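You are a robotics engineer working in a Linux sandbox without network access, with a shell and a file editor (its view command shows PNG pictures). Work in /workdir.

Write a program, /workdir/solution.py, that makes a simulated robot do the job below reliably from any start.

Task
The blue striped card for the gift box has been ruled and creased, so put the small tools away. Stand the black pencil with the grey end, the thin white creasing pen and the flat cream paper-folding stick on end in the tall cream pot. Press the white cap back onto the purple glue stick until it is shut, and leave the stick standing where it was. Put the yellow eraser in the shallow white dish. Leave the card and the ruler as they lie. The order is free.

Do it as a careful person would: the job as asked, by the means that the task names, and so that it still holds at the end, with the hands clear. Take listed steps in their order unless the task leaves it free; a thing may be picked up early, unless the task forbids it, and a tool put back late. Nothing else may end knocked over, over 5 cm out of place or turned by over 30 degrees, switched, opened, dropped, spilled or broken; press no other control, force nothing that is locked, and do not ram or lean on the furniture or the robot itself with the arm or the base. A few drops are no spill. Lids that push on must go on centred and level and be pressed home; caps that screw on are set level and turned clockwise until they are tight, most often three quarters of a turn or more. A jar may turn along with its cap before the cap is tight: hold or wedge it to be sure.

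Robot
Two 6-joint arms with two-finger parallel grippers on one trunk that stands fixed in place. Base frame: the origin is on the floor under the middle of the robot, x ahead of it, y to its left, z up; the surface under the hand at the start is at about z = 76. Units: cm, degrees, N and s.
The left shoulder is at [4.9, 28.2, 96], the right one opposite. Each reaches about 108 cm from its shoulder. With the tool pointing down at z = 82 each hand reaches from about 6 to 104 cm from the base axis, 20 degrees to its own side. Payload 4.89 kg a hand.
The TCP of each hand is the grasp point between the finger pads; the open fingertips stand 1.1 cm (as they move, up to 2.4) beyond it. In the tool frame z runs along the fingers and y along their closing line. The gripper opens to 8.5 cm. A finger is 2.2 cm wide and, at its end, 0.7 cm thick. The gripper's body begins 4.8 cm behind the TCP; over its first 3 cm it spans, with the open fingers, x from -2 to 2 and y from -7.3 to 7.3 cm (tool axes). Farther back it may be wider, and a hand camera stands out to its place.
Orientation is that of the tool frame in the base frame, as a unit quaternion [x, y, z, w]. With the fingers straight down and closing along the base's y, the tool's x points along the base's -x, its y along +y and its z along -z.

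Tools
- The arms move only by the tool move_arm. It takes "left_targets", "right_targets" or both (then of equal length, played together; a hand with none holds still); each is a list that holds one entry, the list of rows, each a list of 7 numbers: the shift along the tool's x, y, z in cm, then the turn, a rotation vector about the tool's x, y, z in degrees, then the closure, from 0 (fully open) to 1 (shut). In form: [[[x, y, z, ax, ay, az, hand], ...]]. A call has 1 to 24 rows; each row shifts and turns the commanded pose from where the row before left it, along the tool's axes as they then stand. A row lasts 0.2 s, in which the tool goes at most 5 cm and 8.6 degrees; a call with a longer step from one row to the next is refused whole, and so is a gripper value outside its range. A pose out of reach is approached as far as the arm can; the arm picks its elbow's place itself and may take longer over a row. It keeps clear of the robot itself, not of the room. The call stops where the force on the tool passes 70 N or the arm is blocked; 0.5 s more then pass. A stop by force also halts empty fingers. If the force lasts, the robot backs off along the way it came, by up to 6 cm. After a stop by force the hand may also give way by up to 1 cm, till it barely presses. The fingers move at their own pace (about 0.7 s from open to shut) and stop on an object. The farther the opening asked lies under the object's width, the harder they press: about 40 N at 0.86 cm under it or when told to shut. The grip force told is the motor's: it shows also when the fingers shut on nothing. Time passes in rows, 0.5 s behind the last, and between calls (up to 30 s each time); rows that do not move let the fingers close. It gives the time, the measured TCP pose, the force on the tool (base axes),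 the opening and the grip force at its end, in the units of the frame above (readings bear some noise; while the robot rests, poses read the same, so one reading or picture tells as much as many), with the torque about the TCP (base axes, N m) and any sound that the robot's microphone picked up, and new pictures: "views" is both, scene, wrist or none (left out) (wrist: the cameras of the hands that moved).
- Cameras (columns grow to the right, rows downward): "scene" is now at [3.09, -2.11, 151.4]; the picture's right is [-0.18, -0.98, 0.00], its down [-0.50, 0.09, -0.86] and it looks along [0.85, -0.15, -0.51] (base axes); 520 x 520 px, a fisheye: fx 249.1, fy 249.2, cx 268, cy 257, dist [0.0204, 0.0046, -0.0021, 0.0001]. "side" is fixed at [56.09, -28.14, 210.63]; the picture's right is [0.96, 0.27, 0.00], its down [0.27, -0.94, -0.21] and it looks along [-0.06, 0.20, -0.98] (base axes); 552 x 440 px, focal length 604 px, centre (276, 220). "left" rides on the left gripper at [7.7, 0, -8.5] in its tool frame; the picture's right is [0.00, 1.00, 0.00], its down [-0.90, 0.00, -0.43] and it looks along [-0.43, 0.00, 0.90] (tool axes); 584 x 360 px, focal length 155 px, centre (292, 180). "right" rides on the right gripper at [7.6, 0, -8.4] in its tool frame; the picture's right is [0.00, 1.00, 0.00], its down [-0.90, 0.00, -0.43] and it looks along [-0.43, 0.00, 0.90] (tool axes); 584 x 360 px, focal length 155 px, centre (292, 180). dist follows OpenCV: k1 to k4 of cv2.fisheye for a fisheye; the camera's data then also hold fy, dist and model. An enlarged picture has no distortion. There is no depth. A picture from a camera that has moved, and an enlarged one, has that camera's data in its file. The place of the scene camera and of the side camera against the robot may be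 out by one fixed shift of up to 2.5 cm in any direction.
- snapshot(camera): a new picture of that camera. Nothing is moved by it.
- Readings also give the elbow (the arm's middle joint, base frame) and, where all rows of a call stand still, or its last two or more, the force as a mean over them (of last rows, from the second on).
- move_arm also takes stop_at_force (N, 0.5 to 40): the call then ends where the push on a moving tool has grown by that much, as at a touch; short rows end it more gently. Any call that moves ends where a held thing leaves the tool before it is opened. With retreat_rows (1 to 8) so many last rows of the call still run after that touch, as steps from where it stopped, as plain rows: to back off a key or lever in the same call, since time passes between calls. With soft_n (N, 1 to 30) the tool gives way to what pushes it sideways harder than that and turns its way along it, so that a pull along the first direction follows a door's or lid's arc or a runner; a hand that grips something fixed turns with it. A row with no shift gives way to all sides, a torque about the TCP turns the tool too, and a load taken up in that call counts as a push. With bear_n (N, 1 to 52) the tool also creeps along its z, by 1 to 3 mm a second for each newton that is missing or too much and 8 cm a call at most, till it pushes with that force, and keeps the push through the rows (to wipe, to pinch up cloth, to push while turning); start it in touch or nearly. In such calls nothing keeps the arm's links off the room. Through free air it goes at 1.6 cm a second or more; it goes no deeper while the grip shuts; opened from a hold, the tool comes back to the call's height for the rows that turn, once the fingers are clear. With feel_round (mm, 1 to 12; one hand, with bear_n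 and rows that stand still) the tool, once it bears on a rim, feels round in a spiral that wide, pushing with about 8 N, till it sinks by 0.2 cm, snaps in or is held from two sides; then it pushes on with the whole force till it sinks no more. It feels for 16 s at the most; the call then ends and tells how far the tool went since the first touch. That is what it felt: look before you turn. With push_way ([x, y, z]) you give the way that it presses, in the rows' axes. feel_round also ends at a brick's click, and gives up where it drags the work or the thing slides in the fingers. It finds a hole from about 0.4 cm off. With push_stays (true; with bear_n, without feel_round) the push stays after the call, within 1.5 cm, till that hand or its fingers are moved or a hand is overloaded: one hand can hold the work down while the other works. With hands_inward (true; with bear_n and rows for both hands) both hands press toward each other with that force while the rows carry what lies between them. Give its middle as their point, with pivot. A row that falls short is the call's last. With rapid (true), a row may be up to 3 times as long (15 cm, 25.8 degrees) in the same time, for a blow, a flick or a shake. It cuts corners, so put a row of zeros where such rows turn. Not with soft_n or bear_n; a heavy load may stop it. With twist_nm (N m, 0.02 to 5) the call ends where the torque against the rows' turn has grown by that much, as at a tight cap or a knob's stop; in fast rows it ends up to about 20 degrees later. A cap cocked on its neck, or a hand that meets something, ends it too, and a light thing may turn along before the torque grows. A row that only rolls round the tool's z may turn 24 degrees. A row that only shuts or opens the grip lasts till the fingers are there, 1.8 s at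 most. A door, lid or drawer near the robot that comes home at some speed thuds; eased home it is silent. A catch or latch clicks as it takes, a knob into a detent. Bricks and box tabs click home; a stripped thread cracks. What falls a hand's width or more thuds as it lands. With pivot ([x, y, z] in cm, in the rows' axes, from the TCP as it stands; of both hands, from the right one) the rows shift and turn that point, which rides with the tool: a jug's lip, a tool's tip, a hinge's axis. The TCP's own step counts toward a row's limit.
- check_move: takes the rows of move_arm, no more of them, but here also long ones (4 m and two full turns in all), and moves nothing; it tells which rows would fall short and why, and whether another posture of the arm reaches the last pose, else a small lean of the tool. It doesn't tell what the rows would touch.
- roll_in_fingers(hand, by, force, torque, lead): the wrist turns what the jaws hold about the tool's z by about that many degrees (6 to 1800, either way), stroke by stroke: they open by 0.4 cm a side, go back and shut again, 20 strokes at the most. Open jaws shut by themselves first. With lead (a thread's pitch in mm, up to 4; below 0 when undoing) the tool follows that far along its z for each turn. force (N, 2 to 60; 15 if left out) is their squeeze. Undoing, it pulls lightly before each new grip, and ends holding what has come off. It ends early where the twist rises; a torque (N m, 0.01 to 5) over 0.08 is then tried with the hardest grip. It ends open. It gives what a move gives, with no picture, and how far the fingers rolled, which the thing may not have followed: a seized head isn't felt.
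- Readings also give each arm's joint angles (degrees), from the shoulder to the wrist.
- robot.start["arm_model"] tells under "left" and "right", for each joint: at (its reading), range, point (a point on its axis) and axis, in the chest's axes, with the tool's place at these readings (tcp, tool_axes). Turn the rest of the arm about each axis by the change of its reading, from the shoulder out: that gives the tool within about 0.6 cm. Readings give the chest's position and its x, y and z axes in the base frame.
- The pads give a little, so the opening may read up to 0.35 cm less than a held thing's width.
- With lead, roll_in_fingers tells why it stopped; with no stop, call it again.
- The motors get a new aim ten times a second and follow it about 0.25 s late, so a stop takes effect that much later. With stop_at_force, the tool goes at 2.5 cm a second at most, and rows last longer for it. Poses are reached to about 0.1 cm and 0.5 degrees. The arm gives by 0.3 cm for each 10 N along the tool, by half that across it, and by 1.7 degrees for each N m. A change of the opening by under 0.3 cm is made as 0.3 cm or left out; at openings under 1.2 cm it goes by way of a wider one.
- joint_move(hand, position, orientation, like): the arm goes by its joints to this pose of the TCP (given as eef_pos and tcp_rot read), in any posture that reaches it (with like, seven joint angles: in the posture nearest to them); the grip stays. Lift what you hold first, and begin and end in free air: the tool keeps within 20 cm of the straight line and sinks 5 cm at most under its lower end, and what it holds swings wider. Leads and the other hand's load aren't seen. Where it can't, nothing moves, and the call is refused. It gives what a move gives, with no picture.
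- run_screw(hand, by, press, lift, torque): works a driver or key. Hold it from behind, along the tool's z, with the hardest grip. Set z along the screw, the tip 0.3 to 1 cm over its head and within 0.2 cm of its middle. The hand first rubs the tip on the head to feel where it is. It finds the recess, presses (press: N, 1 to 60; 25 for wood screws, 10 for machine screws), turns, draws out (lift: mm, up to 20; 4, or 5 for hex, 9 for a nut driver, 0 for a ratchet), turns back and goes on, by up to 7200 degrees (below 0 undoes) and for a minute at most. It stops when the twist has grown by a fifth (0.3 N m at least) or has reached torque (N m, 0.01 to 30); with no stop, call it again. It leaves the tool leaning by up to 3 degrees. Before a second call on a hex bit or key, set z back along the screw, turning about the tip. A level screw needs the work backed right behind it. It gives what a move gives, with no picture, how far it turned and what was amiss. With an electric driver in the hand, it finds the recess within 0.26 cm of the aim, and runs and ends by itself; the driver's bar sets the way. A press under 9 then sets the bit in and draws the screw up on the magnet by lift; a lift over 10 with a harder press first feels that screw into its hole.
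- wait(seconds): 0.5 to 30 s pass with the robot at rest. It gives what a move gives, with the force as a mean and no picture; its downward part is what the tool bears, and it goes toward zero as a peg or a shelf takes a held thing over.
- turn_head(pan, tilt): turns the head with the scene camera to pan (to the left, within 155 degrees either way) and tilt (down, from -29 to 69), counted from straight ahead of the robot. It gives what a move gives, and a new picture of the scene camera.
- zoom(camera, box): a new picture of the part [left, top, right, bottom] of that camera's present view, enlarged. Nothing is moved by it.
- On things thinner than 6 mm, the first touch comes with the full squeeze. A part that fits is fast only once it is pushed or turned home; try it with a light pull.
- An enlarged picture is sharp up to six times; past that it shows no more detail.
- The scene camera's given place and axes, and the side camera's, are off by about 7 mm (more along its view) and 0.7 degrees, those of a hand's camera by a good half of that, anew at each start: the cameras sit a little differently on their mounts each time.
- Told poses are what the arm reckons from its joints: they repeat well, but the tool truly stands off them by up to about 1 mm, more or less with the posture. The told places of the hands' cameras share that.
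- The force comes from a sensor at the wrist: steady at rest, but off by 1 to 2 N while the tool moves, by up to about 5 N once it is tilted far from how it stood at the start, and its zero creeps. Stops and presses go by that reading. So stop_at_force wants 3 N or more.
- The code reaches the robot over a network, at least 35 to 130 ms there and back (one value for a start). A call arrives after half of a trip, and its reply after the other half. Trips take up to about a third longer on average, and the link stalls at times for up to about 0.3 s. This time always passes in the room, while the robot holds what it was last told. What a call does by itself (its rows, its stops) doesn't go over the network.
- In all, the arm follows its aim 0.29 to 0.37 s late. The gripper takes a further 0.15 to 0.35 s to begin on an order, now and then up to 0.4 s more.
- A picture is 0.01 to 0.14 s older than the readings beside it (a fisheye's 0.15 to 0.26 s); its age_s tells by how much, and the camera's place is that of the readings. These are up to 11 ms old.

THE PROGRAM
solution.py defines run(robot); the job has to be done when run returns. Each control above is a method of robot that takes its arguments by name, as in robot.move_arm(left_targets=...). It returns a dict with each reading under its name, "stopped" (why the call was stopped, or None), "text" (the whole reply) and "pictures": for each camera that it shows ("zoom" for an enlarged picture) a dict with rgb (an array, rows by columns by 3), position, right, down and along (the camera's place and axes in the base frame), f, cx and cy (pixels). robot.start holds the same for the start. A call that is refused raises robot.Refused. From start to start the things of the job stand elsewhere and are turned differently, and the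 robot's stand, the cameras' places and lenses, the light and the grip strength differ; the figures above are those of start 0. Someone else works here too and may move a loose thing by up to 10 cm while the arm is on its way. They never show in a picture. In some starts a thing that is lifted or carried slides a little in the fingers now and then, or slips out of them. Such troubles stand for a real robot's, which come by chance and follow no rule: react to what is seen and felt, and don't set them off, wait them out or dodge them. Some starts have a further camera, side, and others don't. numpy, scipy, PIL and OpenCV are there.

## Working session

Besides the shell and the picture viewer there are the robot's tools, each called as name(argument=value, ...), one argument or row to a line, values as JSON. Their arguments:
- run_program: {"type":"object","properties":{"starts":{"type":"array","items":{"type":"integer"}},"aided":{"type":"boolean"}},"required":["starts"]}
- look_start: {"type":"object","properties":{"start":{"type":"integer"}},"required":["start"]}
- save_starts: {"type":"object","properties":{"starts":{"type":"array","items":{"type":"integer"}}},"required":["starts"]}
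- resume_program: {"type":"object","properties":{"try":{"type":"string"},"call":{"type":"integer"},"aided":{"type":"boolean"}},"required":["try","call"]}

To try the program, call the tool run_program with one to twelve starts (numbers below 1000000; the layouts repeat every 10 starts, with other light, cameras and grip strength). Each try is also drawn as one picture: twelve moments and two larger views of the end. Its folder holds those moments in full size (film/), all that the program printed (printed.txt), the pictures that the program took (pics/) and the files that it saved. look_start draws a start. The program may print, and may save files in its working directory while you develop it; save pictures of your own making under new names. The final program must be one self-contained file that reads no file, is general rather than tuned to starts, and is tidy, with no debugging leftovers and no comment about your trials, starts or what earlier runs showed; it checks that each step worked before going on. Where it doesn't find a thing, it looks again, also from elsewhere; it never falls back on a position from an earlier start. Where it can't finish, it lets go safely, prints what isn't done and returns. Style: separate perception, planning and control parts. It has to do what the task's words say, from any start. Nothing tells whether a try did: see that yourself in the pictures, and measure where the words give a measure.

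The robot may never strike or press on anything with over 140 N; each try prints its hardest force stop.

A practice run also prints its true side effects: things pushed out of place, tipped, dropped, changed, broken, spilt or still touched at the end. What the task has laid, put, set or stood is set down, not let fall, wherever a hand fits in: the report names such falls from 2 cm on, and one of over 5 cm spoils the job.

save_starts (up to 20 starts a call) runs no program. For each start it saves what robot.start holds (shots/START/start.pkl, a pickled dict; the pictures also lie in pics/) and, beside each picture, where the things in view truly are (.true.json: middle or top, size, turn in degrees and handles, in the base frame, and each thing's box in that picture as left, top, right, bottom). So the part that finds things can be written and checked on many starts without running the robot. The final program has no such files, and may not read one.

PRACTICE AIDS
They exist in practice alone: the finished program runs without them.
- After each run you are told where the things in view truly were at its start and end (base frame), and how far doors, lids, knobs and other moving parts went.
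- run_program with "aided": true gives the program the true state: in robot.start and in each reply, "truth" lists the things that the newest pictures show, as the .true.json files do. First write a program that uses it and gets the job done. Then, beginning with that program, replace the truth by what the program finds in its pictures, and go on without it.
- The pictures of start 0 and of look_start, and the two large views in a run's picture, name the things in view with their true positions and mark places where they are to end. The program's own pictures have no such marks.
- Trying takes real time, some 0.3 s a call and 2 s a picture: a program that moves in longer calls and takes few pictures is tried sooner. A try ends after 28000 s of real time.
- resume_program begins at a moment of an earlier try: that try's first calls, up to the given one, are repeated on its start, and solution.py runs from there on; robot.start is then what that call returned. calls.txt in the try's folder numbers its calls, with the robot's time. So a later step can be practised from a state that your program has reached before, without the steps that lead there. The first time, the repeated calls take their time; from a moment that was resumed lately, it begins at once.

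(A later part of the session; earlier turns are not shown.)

```bash
cd /workdir/dev; wc -l parts/*.py; cat parts/5_job.py
```

```text
   22 parts/0_head.py
  299 parts/1_things.py
  198 parts/2a_camera.py
  316 parts/2b_shapes.py
  188 parts/2c_eyes.py
  305 parts/3_planning.py
  142 parts/4_control.py
  344 parts/5_job.py
 1814 total
# ----------------------------------------------------------------------------
# The job
# ----------------------------------------------------------------------------

ROUNDS = 3
ATTEMPTS = 4
SCANS = 2
AS_PLANNED = 0.6
SCAN_SPOTS = grid((50, 82), (-35, 0, 35), [DESK])

# Where in the tool frame a thing's middle is best looked at.
VIEWPOINTS = {"pot": (6.0, 4.5, 16.5), "dish": (4.0, 0, 12.0), "glue stick": (-2.0, 0, 11.0), "desk": (3.0, 0, 25.0)}

# The cap's stages as (aside, height, tilt). It touches the stick's top off centre to feel its height.
# Then it tilts, hooks its low lip over the neck, rights itself and slides down.
CAP_READY = (1.2, 1.5, 0)
CAP_LEVEL = (0.45, 0.55, 0)
CAP_TOUCHING = (0.45, -0.8, 0)
CAP_TILTED = (0.5, 0.4, 20)
HOOKING = [(0.5, -0.2, 20), (-0.2, -0.2, 20), (-0.2, -0.2, 10), (-0.2, -0.2, 0), (-0.1, -0.7, 0), (0.0, -1.1, 0)]
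CAP_PRESSED = (0.0, -CAP_TRAVEL - 0.75, 0)
SEATED = 0.45


def tries(failure, count=6):
    """Count the turns of a loop that breaks off as soon as one of them works."""
    yield from range(count)
    raise Setback(failure)


class Job:
    """Runs the steps, checks each of them and mends what went wrong."""

    def __init__(self, robot):
        self.world = World()
        self.arms = {side: Arm(robot, side) for side in REST}
        self.eyes = Eyes(robot, self.world, self.arms)
        self.planner = Planner(self.world, self.arms)
        self.grasp = None
        self.scans = 0

    def run(self):
        """Do the job; tell the names of the things that are not where they belong."""
        steps = {"cap": self.shut_glue, "eraser": self.put_in_dish, **dict.fromkeys(RODS, self.stand_in_pot)}
        self.rest_both()
        self.eyes.calibrate()
        self.take_stock()
        for _ in range(ROUNDS):
            if self.undone():
                for name in self.undone():
                    self.persist(steps[name], name)
                self.eyes.illusions.clear()
                self.take_stock()
        return self.undone()

    def undone(self):
        return [name for name in HOMES if not self.world.done(name)]

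    def persist(self, step, name):
        for _ in range(ATTEMPTS):
            if self.world.done(name) or {name, HOMES[name]} & set(self.world.missing()):
                return
            try:
                self.grasp = None
                try:
                    step(name)
                except NoGrasp:
                    self.bring_out(name)
            except Setback as setback:
                print(f"Setback with the {name}: {setback}.")
                self.recover()

    # Moving about and looking

    def go(self, arm, goal, watch=None):
        """Travel to a goal; tell whether the watched thing and the tall ones near it are where they were planned."""
        self.rest(next(other for other in self.arms.values() if other is not arm))
        if arm.held is None and not self.planner.path(arm.hand, goal):
            self.rest(arm)
        path = self.planner.path(arm.hand, goal)
        if not path:
            raise Setback(f"the {arm.side} arm has no clear path")
        for stretch in [path[:-1], path[-1:]] if watch and path[-2][2] - goal[2] > 5.0 else [path]:
            arm.travel(stretch)
            if watch and self.anything_moved(arm, watch):
                return False
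        return True

    def anything_moved(self, arm, *watched):
        near = [name for name, thing in self.world.things.items()
                if name in STANDING and np.linalg.norm((thing.centre - arm.position)[:2]) < 2 * STRAY]
        return max([self.eyes.track(name) for name in dict.fromkeys([*near, *watched])], default=0.0) > AS_PLANNED

    def rest(self, arm):
        """Bring a hand to its place above the desk, from where it sees all of it."""
        if self.planner.at_rest(arm.side):
            return
        path = self.planner.path(arm.hand, REST[arm.side])
        with suppress(Setback):
            if path:
                arm.travel(path)
                return
        with suppress(Setback):
            arm.travel([at_height(arm.pose, max(arm.pose[2], DESK + 28.0))])
        arm.swing_to(REST[arm.side])

    def rest_both(self):
        for arm in sorted(self.arms.values(), key=lambda arm: arm.pose[2]):
            self.rest(arm)
            arm.set_gap(FULL_GAP)

    def take_stock(self):
        """Survey the desk, and look for what is missing where it belongs and then from lower down."""
        self.rest_both()
        self.eyes.survey()
        for home in {HOMES[name] for name in HOMES if name in {*self.world.missing(), *self.world.unchecked}}:
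            with suppress(Setback):
                self.inspect(home, self.arms)
        self.scans += bool(self.world.missing())
        for spot in SCAN_SPOTS:
            if self.world.missing() and self.scans <= SCANS:
                with suppress(Setback):
                    side, pose = self.planner.viewpoint(self.arms, VIEWPOINTS["desk"], spot, pitches=[15])
                    self.go(self.arms[side], pose)
                    self.eyes.scan(self.arms[side], spot, 24.0)

    def inspect(self, home, sides):
        """Measure the pot, the dish or the glue stick from above, with what is in it or on it."""
        for _ in tries(f"the {home} does not stay put"):
            thing = self.world[home]
            side, pose = self.planner.viewpoint(sides, VIEWPOINTS[home], thing.centre, in_view=thing)
            arm = self.arms[side]
            self.go(arm, pose)
            if self.eyes.measure(arm, home) < 2.5:
                break
        seen = self.eyes.contents(arm, home)
        for name in [name for name in self.world.unchecked if HOMES[name] == home]:
            self.world.things.pop(name, None)
        return seen

    # Taking and leaving things

    def pick(self, name, onward):
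        """Take a thing with the hand and the grasp that suit the options that onward(grasp) lists."""
        for _ in tries(f"the {name} does not stay put"):
            grasp = self.grasp = self.planner.best_grasp(self.world[name], onward)
            arm = self.arms[grasp.side]
            arm.closure = 1 - grasp.gap / FULL_GAP
            if self.go(arm, shifted(grasp.pose, HOVER * UP), name) and self.eyes.measure(arm, name) < AS_PLANNED:
                break
        thing = self.world[name]
        pose = adjusted(grasp, thing)
        if arm.move(shifted(pose, (HOVER - 1.0) * UP), shifted(pose, 0.4 * UP), step=0.5, touch=4.0):
            raise Setback(f"the fingers met something above the {name}")
        if name in RODS:
            arm.move(shifted(pose, -0.6 * UP), step=0.12, touch=3.0)
            arm.move(shifted(arm.pose, closing_allowance(arm.gap) * UP))
        else:
            arm.move(pose, step=0.2, touch=4.0)
        if not arm.grip(thing.extent(arm.axes[:, 1])):
            raise Setback(f"the fingers did not close on the {name}")
        arm.held = self.world.things.pop(name).in_tool(arm.position, arm.axes)
        arm.move(shifted(arm.pose, 3.0 * UP), step=1.0)
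        self.check_held(arm)
        self.anything_moved(arm, *set(STANDING) & set(self.world.things))
        return arm

    def check_held(self, arm, look=True):
        if arm.gap < EMPTY_GAP:
            raise Setback(f"the {arm.held.name} is no longer in the hand")
        if look and arm.held.name != "eraser":
            self.eyes.measure_held(arm)

    @staticmethod
    def lower(arm, pose):
        """Lower the load until it touches down; tell how far above the pose it did."""
        if not arm.move(shifted(pose, 1.0 * UP), step=0.5, touch=3.5):
            arm.move(shifted(pose, -0.6 * UP), step=0.15, touch=3.0)
        return arm.position[2] - pose[2]

    def leave(self, arm, play, retreat):
        """Open the fingers and draw the hand back."""
        self.world.place(arm.load)
        self.world.unchecked.add(arm.held.name)
        arm.release(play)
        arm.move(shifted(arm.pose, retreat), step=0.8)

    def confirm(self, arm, name):
        """See that a thing is where it belongs: from where the hand is, else from above."""
        if name not in self.eyes.contents(arm, HOMES[name]) and name not in self.inspect(HOMES[name], [arm.side]):
            raise Setback(f"the {name} does not show at the {HOMES[name]}")

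    def recover(self):
        """Put back what a hand still holds, and see how things stand."""
        if self.grasp is not None:
            self.planner.failed_grasps.append(self.grasp)
        for arm in self.arms.values():
            if arm.held is not None:
                with suppress(Setback):
                    arm.set_gap(0.0)
                    self.check_held(arm, look=False)
                    with suppress(Setback):
                        self.go(arm, shifted(self.grasp.pose, HOVER * UP))
                    self.lower(arm, at_height(arm.pose, self.grasp.pose[2]))
                with suppress(Setback):
                    self.leave(arm, 1.0, 0.5 * UP)
        self.take_stock()

    # The steps

    def bring_out(self, name):
        """Move a thing to an open place; a cap on its side or upside down gets a quarter turn on the way."""
        def places(hand):
            return self.planner.open_places(hand.side, hand.held, hand.pose[4] * (-1 if name == "cap" else 1))

        arm = self.pick(name, places)
        above = self.planner.first_reachable(arm.hand, places(arm.hand)).pose
        self.go(arm, above)
        if self.lower(arm, shifted(above, -HOVER * UP)) > 1.0:
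            raise Setback(f"the {name} met something above the desk")
        self.leave(arm, 1.2, HOVER * UP)
        self.eyes.measure(arm, name)

    def stand_in_pot(self, name):
        def ways(hand):
            return self.planner.insertions(hand.side, hand.held, pot, blocked)

        pot, blocked = self.world["pot"], []
        self.inspect("pot", [self.planner.best_grasp(self.world[name], ways).side])
        pot = self.world["pot"]
        arm = self.pick(name, ways)
        for _ in tries(f"the {name} does not go down into the pot"):
            if pot.distance(self.world["pot"]) > AS_PLANNED:
                self.inspect("pot", [arm.side])
                pot = self.world["pot"]
            _, above, way = self.planner.first_reachable(arm.hand, ways(arm.hand))
            if not self.go(arm, above, "pot"):
                continue
            self.check_held(arm)
            pose_at = partial(insertion_pose, arm.held, pot, way)
            if not arm.move(pose_at(POT_ENTRY - 1.0), pose_at(POT_FLOOR + 0.9), step=0.4, touch=3.0):
                arm.move(pose_at(POT_FLOOR - 1.0), step=0.15, touch=3.0)
            self.check_held(arm, look=False)
            if self.eyes.track("pot") < 1.5:
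                if arm.position[2] < pose_at(POT_FLOOR + 1.3)[2]:
                    break
                blocked.append(way)
            arm.move(pose_at(POT_ENTRY), step=1.0)
        self.leave(arm, 0.8, -4.0 * arm.axes[:, 2])
        self.confirm(arm, name)

    def put_in_dish(self, name):
        def ways(hand):
            def way_down(yaw):
                pose = laying_pose(hand.held, self.world["dish"].foot + DISH_FLOOR * UP, yaw)
                return [shifted(pose, rise * UP) for rise in (DISH_ENTRY, 0)]

            return self.planner.headings(hand.side, way_down, hand.held.extent(CLOSING) + 1.0, [name])

        arm = self.pick(name, ways)
        for _ in tries(f"the {name} does not go down into the dish"):
            above = self.planner.first_reachable(arm.hand, ways(arm.hand)).pose
            if self.go(arm, above, "dish"):
                self.check_held(arm)
                if self.lower(arm, shifted(above, -DISH_ENTRY * UP)) < 1.5 and self.eyes.track("dish") < 2.0:
                    break
                arm.move(above, step=1.5)
        self.leave(arm, 0.9, 6.0 * UP)
        self.confirm(arm, name)

    def shut_glue(self, name):
        if self.world.cap_depth() > SEATED:
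            self.press_cap(self.arms)
        elif self.world[name].upright:
            self.fit_cap()
        else:
            self.bring_out(name)

    def fit_cap(self):
        def ways(hand):
            def stages(yaw):
                return [capping_pose(hand.held, stick, yaw, *stage) for stage in (CAP_READY, *HOOKING, CAP_PRESSED)]

            stick = self.world["glue stick"]
            return self.planner.headings(hand.side, stages, 4.0, ["cap", "glue stick"], stick)

        arm = self.pick("cap", ways)
        for _ in tries("the cap does not go onto the glue stick"):
            above = self.planner.first_reachable(arm.hand, ways(arm.hand)).pose
            if self.go(arm, above, "glue stick"):
                self.check_held(arm)
                if self.eyes.measure(arm, "glue stick") < AS_PLANNED:
                    depth = self.hook_cap(arm)
                    if depth > SEATED and self.eyes.track("glue stick") < 1.5:
                        break
                    arm.move(at_height(arm.pose, above[2]), step=0.3)
        arm.move(shifted(arm.pose, (depth + CAP_PRESSED[1]) * UP), step=0.1, rest=2)
        snapped = arm.heard("snap")
        arm.move(shifted(arm.pose, 0.5 * UP), step=0.3)
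        self.leave(arm, 2.0, HOVER * UP)
        self.confirm(arm, "cap")
        if not snapped and self.world.cap_depth() > SEATED:
            self.press_cap([arm.side])

    def hook_cap(self, arm):
        """Work the held cap over the stick's neck; tell how deep it sits, if it sits level."""
        stick, yaw = self.world["glue stick"], arm.pose[3]
        arm.move(capping_pose(arm.held, stick, yaw, *CAP_LEVEL), step=0.5)
        if not arm.move(capping_pose(arm.held, stick, yaw, *CAP_TOUCHING), step=0.08, touch=3.0):
            return 0.0
        stick = replace(stick, centre=stick.centre + (arm.load.foot - stick.top) * UP)
        pose_at = partial(capping_pose, arm.held, stick, yaw)
        arm.move(pose_at(*CAP_LEVEL), pose_at(*CAP_TILTED), step=0.3, turn=4.0)
        arm.feel_along([pose_at(*stage) for stage in HOOKING])
        self.check_held(arm)
        return (stick.top - arm.load.foot)[2] if arm.load.axis[2] > 0.98 else 0.0

    def press_cap(self, sides):
        """Press a seated cap home with the shut fingertips."""
        for _ in tries("the glue stick does not stay put"):
            stick = self.world["glue stick"]
            side, pose = self.planner.viewpoint(sides, (0, 0, FINGERTIP + HOVER), stick.top, [0], stick)
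            arm = self.arms[side]
            if self.go(arm, pose, "glue stick") and self.eyes.measure(arm, "glue stick") < AS_PLANNED:
                break
        pose = shifted(pose, self.world["glue stick"].top - stick.top)
        arm.set_gap(0.0)
        arm.move(shifted(pose, -1.5 * UP))
        arm.move(shifted(pose, -(HOVER + 0.6) * UP), step=0.12, touch=28.0)
        arm.move(pose, step=0.5)
        arm.set_gap(FULL_GAP / 2)
        self.confirm(arm, "cap")


def run(robot):
    job = Job(robot)
    try:
        job.run()
    except Setback as setback:
        print(f"Giving up: {setback}.")
    with suppress(Setback):
        job.rest_both()
    for name in job.undone():
        print(f"Not done: the {name} is not {'home on' if name == 'cap' else 'in'} the {HOMES[name]}.")
```

View /workdir/dev/a.png

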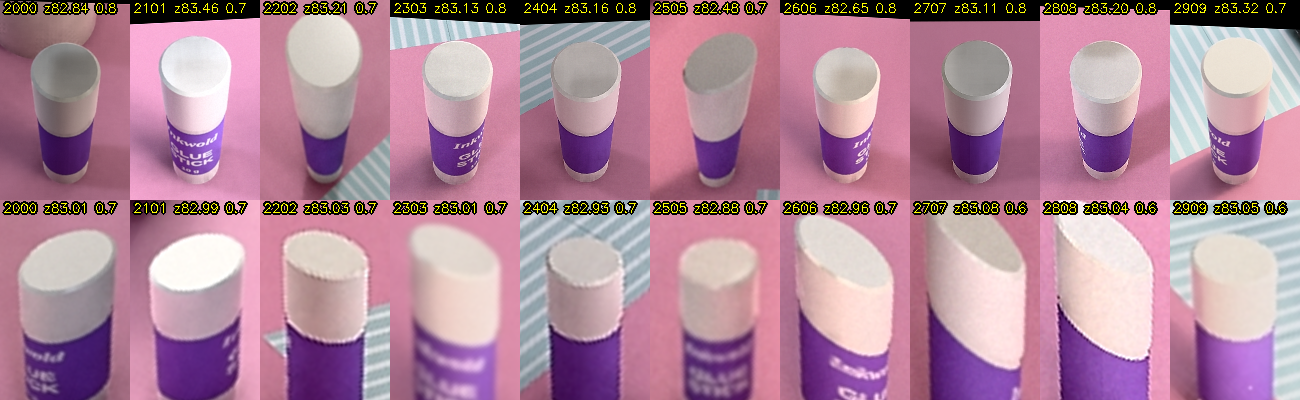

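```bash
cd /workdir/dev; cat parts/2c_eyes.py; cat z.py; ls ../runs/028*2707; cat ../runs/028*2707/printed.txt
```

```text
# ----------------------------------------------------------------------------
# Perception: keeping track of the desk
# ----------------------------------------------------------------------------

STRAY = 12.0
DESK_TINT = (0.26, 0.205)
DESK_MIDDLE = grid(np.arange(45, 90), np.arange(-45, 45), [DESK])
SURVEYED = {"left": grid((31, 102), (-30, 58), [DESK]), "right": grid((31, 102), (-58, 30), [DESK])}


def colour_cast(view):
    """How far white is off in a view of the desk, judged by the desk's pink where that is least overexposed."""
    row, column, _ = view.pixels(DESK_MIDDLE)
    tints = view.tints[row, column, :2]
    flaws = view.glare[row, column, 0] + (tints[:, 0] < DESK_TINT[0] / 2)
    pinkness, warmth = np.median(tints[flaws <= np.percentile(flaws, 3)], axis=0) - DESK_TINT
    return np.array([0.25 * pinkness, 0.95 * warmth - 0.25 * pinkness, 0.0])


def desk_corner(views):
    """Where the desk's pink begins, along x and along y."""
    steps, votes = (np.arange(20.0, 60.0, 0.5), np.arange(-85.0, -25.0, 0.5)), -0.01
    for view in views:
        row, column, in_sight = view.pixels(grid(*steps, [DESK]))
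        votes = votes + in_sight * np.sign(view.tints[row, column] @ [1.0, -0.5, 0.0] - 0.075)
    inside = votes.reshape(len(steps[0]), -1)[::-1, ::-1].cumsum(axis=0).cumsum(axis=1)[::-1, ::-1]
    row, column = np.unravel_index(np.argmax(inside), inside.shape)
    return np.array([steps[0][row], steps[1][column]])


def clutter_hull(views, world):
    """Points over the desk that all views leave open to be filled by other things than the job's."""
    columns = world.resting_spots(world.corner, FAR_CORNER, 0.8)[:, None] + np.outer(np.arange(0.5, 10.0), UP)
    filled = np.ones(columns.shape[:2], bool)
    for view in views:
        known = np.zeros(view.rgb.shape[:2], np.uint8)
        for thing in world.things.values():
            cv2.fillConvexPoly(known, cv2.convexHull(view.lens.project(thing.surroundings(0.9)).astype(np.int32)), 1)
        row, column, in_sight = view.pixels(columns)
        filled &= in_sight & (known[row, column] == 0) & (view.colour_match(columns, "bare")[0] < 0.1)
    return columns[np.logical_and.accumulate(filled, axis=1)]


class Eyes:
    """Takes pictures with the hand cameras and brings the world up to date."""

    def __init__(self, robot, world, arms):
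        self.world = world
        self.cameras = {arm.side: Camera(robot, arm, other) for arm, other in itertools.permutations(arms.values())}
        self.doubts = defaultdict(float)
        self.rivals = {}
        self.sightings = {}
        self.illusions = defaultdict(list)

    def calibrate(self):
        """Find each camera's true place from its view of the open fingers, and its colour cast from the desk."""
        for camera in self.cameras.values():
            pads = camera.arm.to_base(grid((-1.3, 1.3), (-5.6, 5.6), (-2.8, 1.5)))
            camera.correction = mount_error(camera.look(pads, past_hand=False), camera.arm)
            camera.cast = colour_cast(camera.look(DESK_MIDDLE))

    def note(self, thing, view):
        """Take a sighting unless it agrees with a closer one; tell by how much the known pose changes.

        A camera errs alike each time it looks from one place, so its last sighting from there shows small moves.
        """
        old, doubt = self.world.things.get(thing.name), view.lens.doubt(thing.centre)
        change, tolerance = np.inf if old is None else old.distance(thing), doubt + self.doubts[thing.name]
        viewpoint = (thing.name, *view.lens.position.round())
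        if viewpoint in self.sightings:
            tolerance *= 2 * (self.sightings[viewpoint].distance(thing) < 0.8)
        self.sightings[viewpoint] = thing
        if change < tolerance and doubt > self.doubts[thing.name] + 0.25 and thing.name not in self.world.unchecked:
            return 0.0
        self.world.place(thing)
        self.doubts[thing.name] = doubt
        return change

    def survey(self):
        """Look over the whole desk with both hands at rest."""
        views = [camera.look(SURVEYED[side], tiles=(3, 2)) for side, camera in self.cameras.items()]
        self.world.corner = desk_corner(views)
        for name in (*STANDING, *HOMES):
            found = self.search(name, views, self.world.corner, FAR_CORNER)
            if not (found or name in STANDING or self.world.at_home(name)):
                self.world.things.pop(name, None)
        self.world.clutter = clutter_hull(views, self.world)

    def scan(self, arm, spot, reach):
        """Look for the missing things round a spot."""
        view = self.cameras[arm.side].look(spot + grid((-reach, reach), (-reach, reach), [0]), tiles=(2, 2))
        for name in self.world.missing():
            self.search(name, [view], spot - reach, spot + reach)

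    def search(self, name, views, low, high):
        """Find a thing between two corners, best where all views agree; tell whether it is there.

        A thing that has been put away and now seems to lie elsewhere has to show better at its home than there.
        """
        spots, screens = self.world.resting_spots(low, high, GRID, name), self.world.screens(name)
        put_away = self.world.done(name)
        needed, best = SURE + 0.05 if self.world.at_home(name) else SEEN, None
        for view in views:
            for score, thing in search_desk(view, name, spots, least=0.8, screens=screens):
                score *= 0.7 ** sum(np.linalg.norm(thing.centre - place) < 3.0 for place in self.illusions[name])
                if score > needed:
                    support = [fit_on_desk(other, thing, 0.7).score for other in views
                               if other is not view and other.past(screens, thing.centre)]
                    score = (2 * score + min([score, *support])) / 3
                if score > needed:
                    needed, best = score, (thing, view)
        if best and put_away and np.linalg.norm(best[0].centre - self.world[name].centre) > 3.0:
            self.world.unchecked.add(name)
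            self.rivals[name] = needed
        elif best:
            self.note(*best)
        return bool(best)

    def find_near(self, view, old, reach):
        """The best match of a thing at its known place or, if clearly so, near it."""
        spots = self.world.resting_spots(old.centre - reach, old.centre + reach, GRID, old.name)
        screens = self.world.screens(old.name)
        there = fit_on_desk(view, old, 0.5, screens=screens)
        near = best_match(search_desk(view, old.name, spots, least=0.8, screens=screens))
        return near if outweighs(near, there) else there

    def track(self, name):
        """Follow a thing that may have been moved; tell by how much its known pose changes."""
        old, gone = self.world[name], False
        for camera in sorted(self.cameras.values(), key=lambda camera: camera.lens.doubt(old.centre)):
            if camera.faces(old.centre):
                view = camera.look(old.surroundings(STRAY))
                match = self.find_near(view, old, STRAY)
                if match.score > SEEN:
                    return self.note(match.thing, view)
                desk, in_sight = view.colour_match(old.surroundings(-old.size.width / 4), "desk")
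                gone = gone or (desk * in_sight).mean() > 0.9
        if gone:
            raise Setback(f"the {name} has gone from its place")
        return 0.0

    def measure(self, arm, name):
        """Measure a thing from close by; tell by how much its known pose changes."""
        old = self.world[name]
        view = self.cameras[arm.side].look(old.surroundings(1.5))
        match = self.find_near(view, old, 2.5)
        if match.score < SURE - 0.05:
            change = self.track(name)
            if change > 1.0:
                return change
            if match.score < (FAINT if name in STANDING else SEEN):
                self.illusions[name].append(old.centre)
                raise Setback(f"the {name} cannot be made out from close by")
        self.doubts[name] = STRAY
        return self.note(match.thing, view)

    def measure_held(self, arm):
        """Bring the held thing's pose in the hand up to date."""
        view = self.cameras[arm.side].look(arm.load.surroundings(1.5), past_hand=False)
        match = fit_in_hand(view, arm)
        if match.score > SEEN + 0.1 * min(match.thing.distance(arm.load), 1.0):
            arm.held = match.thing.in_tool(arm.position, arm.axes)

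    def contents(self, arm, home):
        """Look what is in the pot, in the dish or on the glue stick, and how; tell the names."""
        thing, seen = self.world[home], []
        reach = np.vstack([thing.surroundings(2.0), thing.top + grid((-5, 5), (-5, 5), [7]) * (home == "pot")])
        view = self.cameras[arm.side].look(reach)
        for name in dict.fromkeys([*filter(self.world.at_home, HOMES), *self.world.unchecked, *self.world.missing()]):
            if HOMES.get(name) != home or arm.held and arm.held.name == name:
                continue
            expected = self.world.at_home(name)
            if home == "pot":
                guesses = [self.world[name]] if expected else [Thing.along(name, thing.top, way) for way in (UP, -UP)]
                match = best_match(search_pot(view, guess, thing) for guess in guesses)
                if not expected and any(covers(view, self.world[other], match.thing) for other in seen):
                    continue
            elif home == "dish":
                spots = self.world.resting_spots(thing.centre - 2.5, thing.centre + 2.5, GRID, name)
                match = best_match(search_desk(view, name, spots))
            else:
                match = fit_on_stick(view, fit_on_desk(view, thing, 0.3).thing)
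            if match.score > self.rivals.pop(name, SEEN if expected and name != "cap" else SURE):
                self.world.place(match.thing)
                seen.append(name)
        return seen


# z.py RUN_START:call ... : show the zoom pictures of these calls
from core import *
ims=[];lab=[]
for a in sys.argv[1:]:
    r,c=a.split(':'); d='/workdir/runs/'+r.replace('_','_start')
    Z=[l.split() for l in open(d+'/calls.txt') if 'zoom' in l]; F=sorted(glob.glob(d+'/pics/*zoom.png'))
    k=[i for i,z in enumerate(Z) if int(z[0])>=int(c)][0]; ims.append(cv2.imread(F[k])[...,::-1].copy()); lab.append(f'{r}:{Z[k][0]} {Z[k][1]}s')
montage(ims,min(len(ims),4),320,labels=lab)
calls.txt
film
film.png
pics
printed.txt
solution.py
Setback with the cap: the right arm stopped: stopped in row 17 (right hand): the held thing left the tool; the commanded pose is now the measured one.
Setback with the eraser: the right arm stopped: stopped in row 4 (right hand): the held thing left the tool; the commanded pose is now the measured one.
Setback with the pen: the pen does not show at the pot.
Not done: the pen is not in the pot.
```

```bash
cd /workdir/dev; cut -c1-150 ../runs/028_start2707/calls.txt | awk '{printf "%s ", $0; if (NR%1==0) print ""}' | sed -n 150,400p | awk '{k=$3; if(k==prev){n++} else {if(prev!="")print first" x"n; first=$0; n=1; prev=k}} END{print first" x"n}' | cut -c1-130
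```

```text
150 243.8 s zoom  x251
```

View /workdir/runs/028_start2707/film.png

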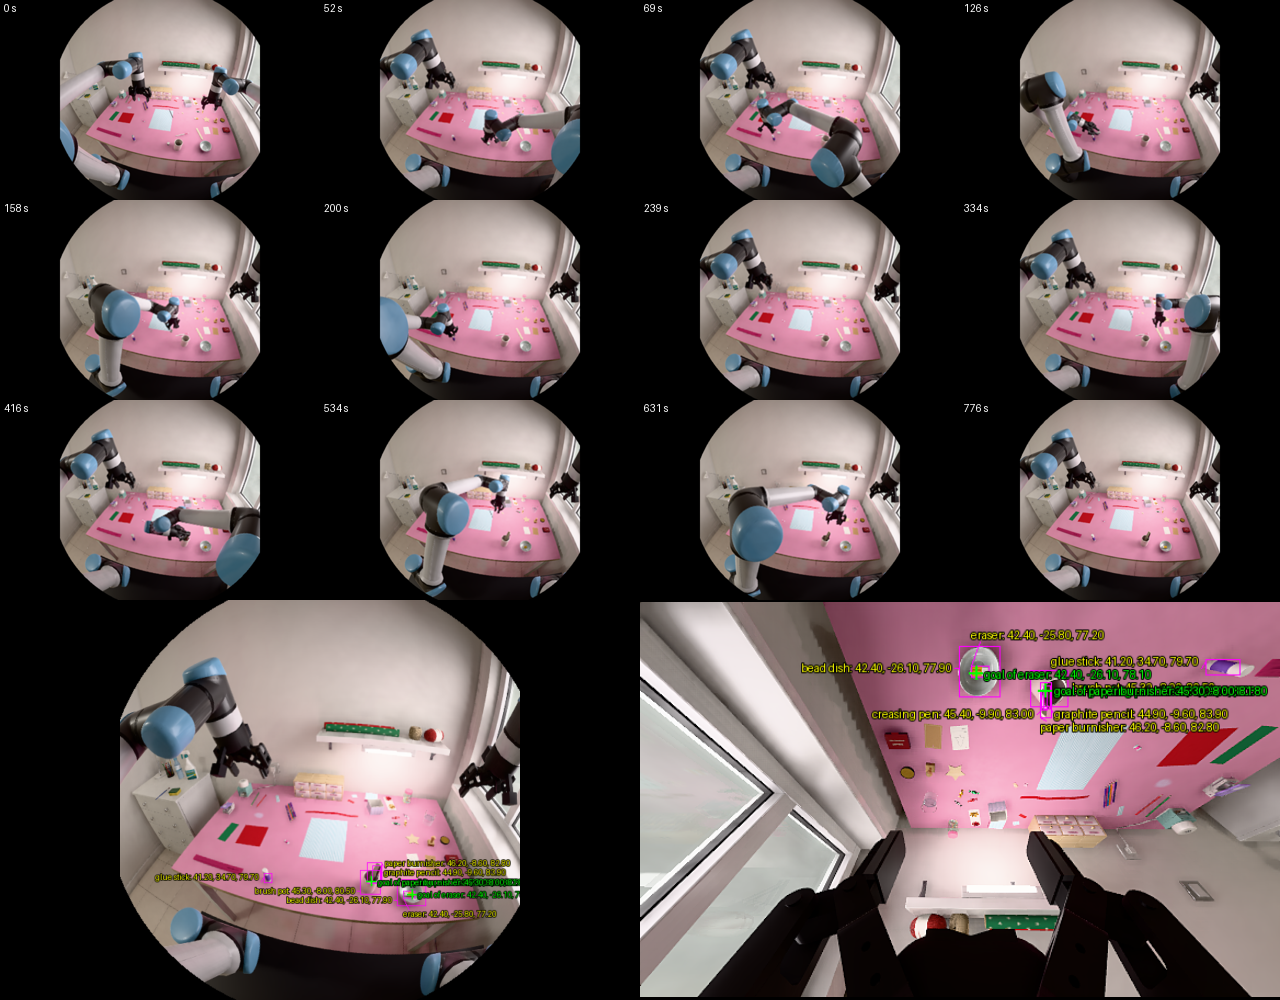

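```bash
cd /workdir/dev; sed -n 200,420p ../runs/028_start2707/calls.txt | awk '{k=$4; if(k==prev){n++} else {if(prev!="")printf "%s x%d; ", first, n; first=$1" "$2" "$4; n=1; prev=k}} END{print first" x"n}'; cat parts/3_planning.py | sed -n 150,305p
```

```text
200 345.5 move_arm x1; 201 345.6 zoom x4; 205 352.9 move_arm x1; 206 353.0 zoom x3; 209 358.0 move_arm x3; 212 364.1 zoom x1; 213 366.2 move_arm x2; 215 368.0 zoom x1; 216 374.4 move_arm x1; 217 374.5 zoom x2; 219 382.4 move_arm x1; 220 382.4 zoom x2; 222 385.7 move_arm x1; 223 385.8 zoom x3; 226 390.4 move_arm x6; 232 398.4 zoom x4; 236 404.9 move_arm x2; 238 409.8 zoom x2; 240 411.8 move_arm x1; 241 411.8 zoom x3; 244 416.2 move_arm x3; 247 421.8 zoom x1; 248 423.6 move_arm x2; 250 425.8 zoom x1; 251 432.6 move_arm x1; 252 432.8 zoom x2; 254 438.4 move_arm x3; 257 442.0 zoom x12; 269 472.1 move_arm x2; 271 473.1 zoom x2; 273 479.6 move_arm x1; 274 479.7 zoom x4; 278 484.6 move_arm x1; 279 484.7 zoom x4; 283 489.1 move_arm x2; 285 490.2 zoom x4; 289 494.8 move_arm x3; 292 499.6 zoom x4; 296 504.2 move_arm x1; 297 504.3 zoom x4; 301 511.0 move_arm x4; 305 516.9 zoom x4; 309 523.9 move_arm x2; 311 524.9 zoom x2; 313 533.5 move_arm x3; 316 538.7 zoom x1; 317 542.6 move_arm x1; 318 542.6 zoom x2; 320 547.0 move_arm x6; 326 559.7 zoom x4; 330 566.4 move_arm x3; 333 571.8 zoom x3; 336 576.7 move_arm x3; 339 582.7 zoom x1; 340 584.9 move_arm x2; 342 587.0 zoom x1; 343 595.9 move_arm x4; 347 600.6 zoom x12; 359 631.2 move_arm x2; 361 632.2 zoom x2; 363 639.9 move_arm x2; 365 641.0 zoom x4; 369 645.8 move_arm x2; 371 646.8 zoom x4; 375 651.2 move_arm x2; 377 652.2 zoom x4; 381 656.6 move_arm x3; 384 661.4 zoom x4; 388 666.2 move_arm x1; 389 666.2 zoom x4; 393 672.8 move_arm x4; 397 678.7 zoom x4; 401 684.5 move_arm x4;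 405 688.2 zoom x12; 417 718.3 move_arm x2; 419 719.3 zoom x2
        return cost.reshape(sequences.shape[:2]).max(axis=1)

    def clutter_cost(self, poses, gap):
        """A cost for coming near places that other things may fill."""
        spheres = hand_spheres(gap)
        room = cKDTree(self.world.clutter).query(carried(poses, spheres), distance_upper_bound=6.0)[0]
        return 2.0 * np.clip(1.5 - (room - spheres[:, 3]).min(axis=1), 0, 2.5)

    def grasps(self, thing):
        """The usable grasps of a thing as (cost, grasp), the best first."""
        poses, extra = map(np.array, zip(*GRASPS[thing.name](thing)))
        holds = [thing.in_tool(pose[:3], tool_axes(*pose[3:])) for pose in poses]
        widths = np.round([held.extent(CLOSING) for held in holds], 1)
        sequences = poses[:, None] + np.outer((0, HOVER, 2 * HOVER), np.r_[UP, 0, 0])
        extra = extra + 3.0 * self.hidden(thing, sequences[:, 1])
        found = []
        for side, width, (play, tight) in itertools.product(self.arms, set(widths), ((1.8, 0.0), (0.8, 1.0))):
            costs = self.costs(side, sequences, width + play, ignore=[thing.name]) + extra + tight
            for failed in self.failed_grasps:
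                alike = np.linalg.norm(poses[:, :3] - failed.pose[:3], axis=1) < 2.5
                costs += 1.5 * (alike & (np.abs(wrap(poses[:, 3] - failed.pose[3])) < 40)) * (1 + (side == failed.side))
            found += [(costs[i], Grasp(side, poses[i], width + play, holds[i]))
                      for i in np.flatnonzero((widths == width) & (costs < UNUSABLE))]
        return sorted(found, key=lambda entry: entry[0])

    def hidden(self, thing, poses):
        """The share of a thing that others hide from the hand camera in each pose."""
        eyes, points = carried(poses, np.array([[7.7, 0, -8.5]])), np.linspace(thing.foot, thing.top, 5)
        blocked = np.zeros((len(poses), len(points)), bool)
        for name in set(STANDING) & set(self.world.things) - {thing.name}:
            blocked |= self.world[name].hides(points, eyes, 1.0)
        return blocked.mean(axis=1)

    def best_grasp(self, thing, onward):
        """The grasp that costs least together with the best of the options that onward(grasp) lists."""
        lowest, best, counts = UNUSABLE, None, Counter()
        for cost, grasp in self.grasps(thing):
            counts[grasp.side] += 1
            cost += 0.7 * self.at_rest(grasp.side)
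            raised = grasp._replace(pose=shifted(grasp.pose, HOVER * UP))
            worth_trying = cost < lowest and counts[grasp.side] <= (3 if best else 10)
            if worth_trying and self.can_go(grasp.side, raised.pose, grasp.gap):
                with suppress(Setback):
                    cost += self.first_reachable(raised, onward(raised)).cost
                    if cost < lowest:
                        lowest, best = cost, grasp
        if best is None:
            raise NoGrasp(f"there is no way to grasp the {thing.name}")
        return best

    def insertions(self, side, held, pot, failed=()):
        """The options for a held rod to go straight down into the pot, past its contents."""
        radius, play = held.size.thickness / 2, (held.size.width - held.size.thickness) / 2
        yaws, leans, forth, lanes = grid(YAWS, (3, 7, 11, 15, 19), np.arange(-1.5, 1.6, 0.5),
                                         np.arange(-1.8, 1.9, 0.3)).T
        ahead, aside = level(yaws), level(yaws + 90.0)
        feet = forth[:, None] * ahead + lanes[:, None] * aside
        slopes = UP + np.tan(np.radians(leans))[:, None] * ahead
        line = pot.foot + POT_FLOOR * UP + feet[:, None] + np.arange(0.2, 14, 0.6)[:, None] * slopes[:, None]
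        line = np.concatenate([line + lane * aside[:, None] for lane in {-play, 0.0, play}], axis=1)
        to_wall = POT_BORE - np.linalg.norm((line - pot.centre)[..., :2], axis=-1)
        room = np.where(line[..., 2] < pot.top[2] + 0.5, to_wall, np.inf).min(axis=1) - radius
        cost = 1.0 / np.clip(room, 0.05, 0.7) + UNUSABLE * (room < 0.2) + (19 - leans) / 12
        for name in RODS:
            if name != held.name and self.world.at_home(name):
                room = distance_to(self.world[name], line).min(axis=1) - radius
                cost += 5.0 * np.clip(0.7 - room, 0, None)
        for way in failed:
            cost += 6.0 * np.clip(1.5 - np.linalg.norm(feet - way.foot, axis=1), 0, None)
        per_yaw = len(yaws) // len(YAWS)
        best = (np.argsort(cost.reshape(len(YAWS), -1))[:, :10] + per_yaw * np.arange(len(YAWS))[:, None]).ravel()
        ways = [Insertion(yaws[i], leans[i], feet[i]) for i in best]
        sequences = [[insertion_pose(held, pot, way, height) for height in (POT_ENTRY, 4.0, 2.2, POT_FLOOR)]
                     for way in ways]
        cost = cost[best] + 0.6 * self.costs(side, sequences, held.size.width + 0.8, ignore=[held.name])
        return [Option(cost[i], sequences[i][0], ways[i]) for i in np.argsort(cost) if cost[i] < UNUSABLE / 2]

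    def headings(self, side, poses_at, gap, ignore=(), in_view=None):
        """The options to begin a step that may have any heading; poses_at gives its poses at one."""
        sequences = np.array([poses_at(yaw) for yaw in YAWS])
        costs = self.costs(side, sequences, gap, ignore) + np.abs(wrap(YAWS - self.arms[side].pose[3])) / 200.0
        if in_view is not None:
            costs += 4.0 * self.hidden(in_view, sequences[:, 0])
        return [Option(costs[i], sequences[i, 0]) for i in np.argsort(costs) if costs[i] < UNUSABLE]

    def open_places(self, side, held, pitch):
        """The options to hold a thing above a place where both hands can get at it."""
        places = grid(np.arange(-10, 15, 4), np.arange(-16, 17, 4), YAWS[::2])
        poses = np.array([resting_pose(held, MIDDLE + (x, y, 0), yaw, pitch) for x, y, yaw in places])
        points = carried(poses, held.spheres())
        costs = self.costs(side, poses[:, None], FULL_GAP / 2, [held.name]) + np.linalg.norm(places[:, :2], axis=1) / 8
        costs += 3.0 * np.clip(3.5 - cKDTree(self.world.clutter).query(points)[0].min(axis=1), 0, None)
        for name in set(self.world.things) - {held.name}:
            wanted = 8.0 if name in STANDING else 4.0
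            costs += 12.0 * np.clip(1 - distance_to(self.world[name], points).min(axis=1) / wanted, 0, None)
        return [Option(costs[i], shifted(poses[i], HOVER * UP)) for i in np.argsort(costs) if costs[i] < UNUSABLE]

    def viewpoint(self, sides, tool_point, place, pitches=(0, -20, 20, -40), in_view=None):
        """The best side and pose that have a place at this point of the tool frame."""
        choices = []
        for side, pitch in itertools.product(sides, pitches):
            options = self.headings(side, lambda yaw: [pose_with(tool_point, place, yaw, pitch)], FULL_GAP, (), in_view)
            extra = abs(pitch) / 10 + 0.7 * self.at_rest(side)
            choices += [(option.cost + extra, side, option.pose) for option in options[:6]]
        for _, side, pose in sorted(choices, key=lambda choice: choice[0]):
            if self.can_go(side, pose):
                return side, pose
        raise Setback("there is no place to look from")

    def first_reachable(self, hand, options):
        """The first of the options to whose pose the hand has a path; a few headings are tried, each once."""
        tried = set()
        for option in options:
            if option.pose[3] not in tried and len(tried) < 10 and self.path(hand, option.pose):
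                return option
            tried.add(option.pose[3])
        raise Setback(f"the {hand.side} hand has no way to where its load belongs")

    def at_rest(self, side):
        return np.linalg.norm(self.arms[side].pose[:3] - REST[side][:3]) < 1.0

    def can_go(self, side, goal, gap=FULL_GAP):
        """Whether a hand has a path to a goal; an empty one may go by way of its resting place."""
        arm = self.arms[side]
        hands = [arm.hand] if arm.held else [Grasp(side, start, gap, None) for start in (arm.pose, REST[side])]
        return any(self.path(hand, goal) for hand in hands)

    def path(self, hand, goal):
        """Waypoints up, across and down to the goal; none if no such path is clear."""
        side, start, gap = hand.side, hand.pose, hand.gap
        ends = self.clearance(side, np.array([start, goal]), gap, hand.held)[2]
        turn = wrap(goal[3] - start[3])
        roomy = np.r_[60.0, np.sign(REST[side][1]) * 12.0]
        heights = [21, 28, 34, 16, 13] if hand.held is None else [11, 14, 18, 22, 28, 34]
        if np.linalg.norm(goal[:2] - start[:2]) < 2.5 and abs(turn) < 20.0:
            heights.insert(0, 0)
        for detour, height, turn in itertools.product((False, True), heights, (turn, turn - np.copysign(360.0, turn))):
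            end = np.r_[goal[:3], start[3] + turn, goal[4]]
            top = max(DESK + height, min(start[2], end[2]))
            across = [at_height(start, max(top, start[2])), at_height(end, max(top, end[2]))]
            if detour:
                across[1:1] = [np.r_[roomy, top, start[3], 0.0], np.r_[roomy, top, end[3], 0.0]]
            waypoints = np.array([start, *across, end])
            legs = [np.linspace(a, b, 2 + int(np.linalg.norm((b - a) / [1.5, 1.5, 1.5, 6, 6])))
                    for a, b in zip(waypoints, waypoints[1:])]
            poses = np.vstack(legs)
            joints, slack, room = self.clearance(side, poses, gap, hand.held)
            from_ends = np.linalg.norm(poses[:, None, :3] - waypoints[[0, -1], :3], axis=-1)
            needed = np.minimum(2.0, (ends - 0.3 + 0.2 * from_ends).min(axis=1))
            needed[:len(legs[0])] = min(0.3, ends[0] - 0.1)
            needed[-len(legs[-1]):] = min(0.3, ends[1] - 0.1)
            if np.all(room >= needed) and slack[1:].min() > 2.0 and np.abs(np.diff(joints, axis=0)).max() < 25.0:
                return list(waypoints[1:])
        return []
```

```bash
cd /workdir/dev; export OMP_NUM_THREADS=1 OPENBLAS_NUM_THREADS=1; python z.py 028_2707:250 028_2707:253 028_2707:272 028_2707:312 028_2707:342 028_2707:362 028_2707:420 028_2707:419
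```

```text
(no output)
```

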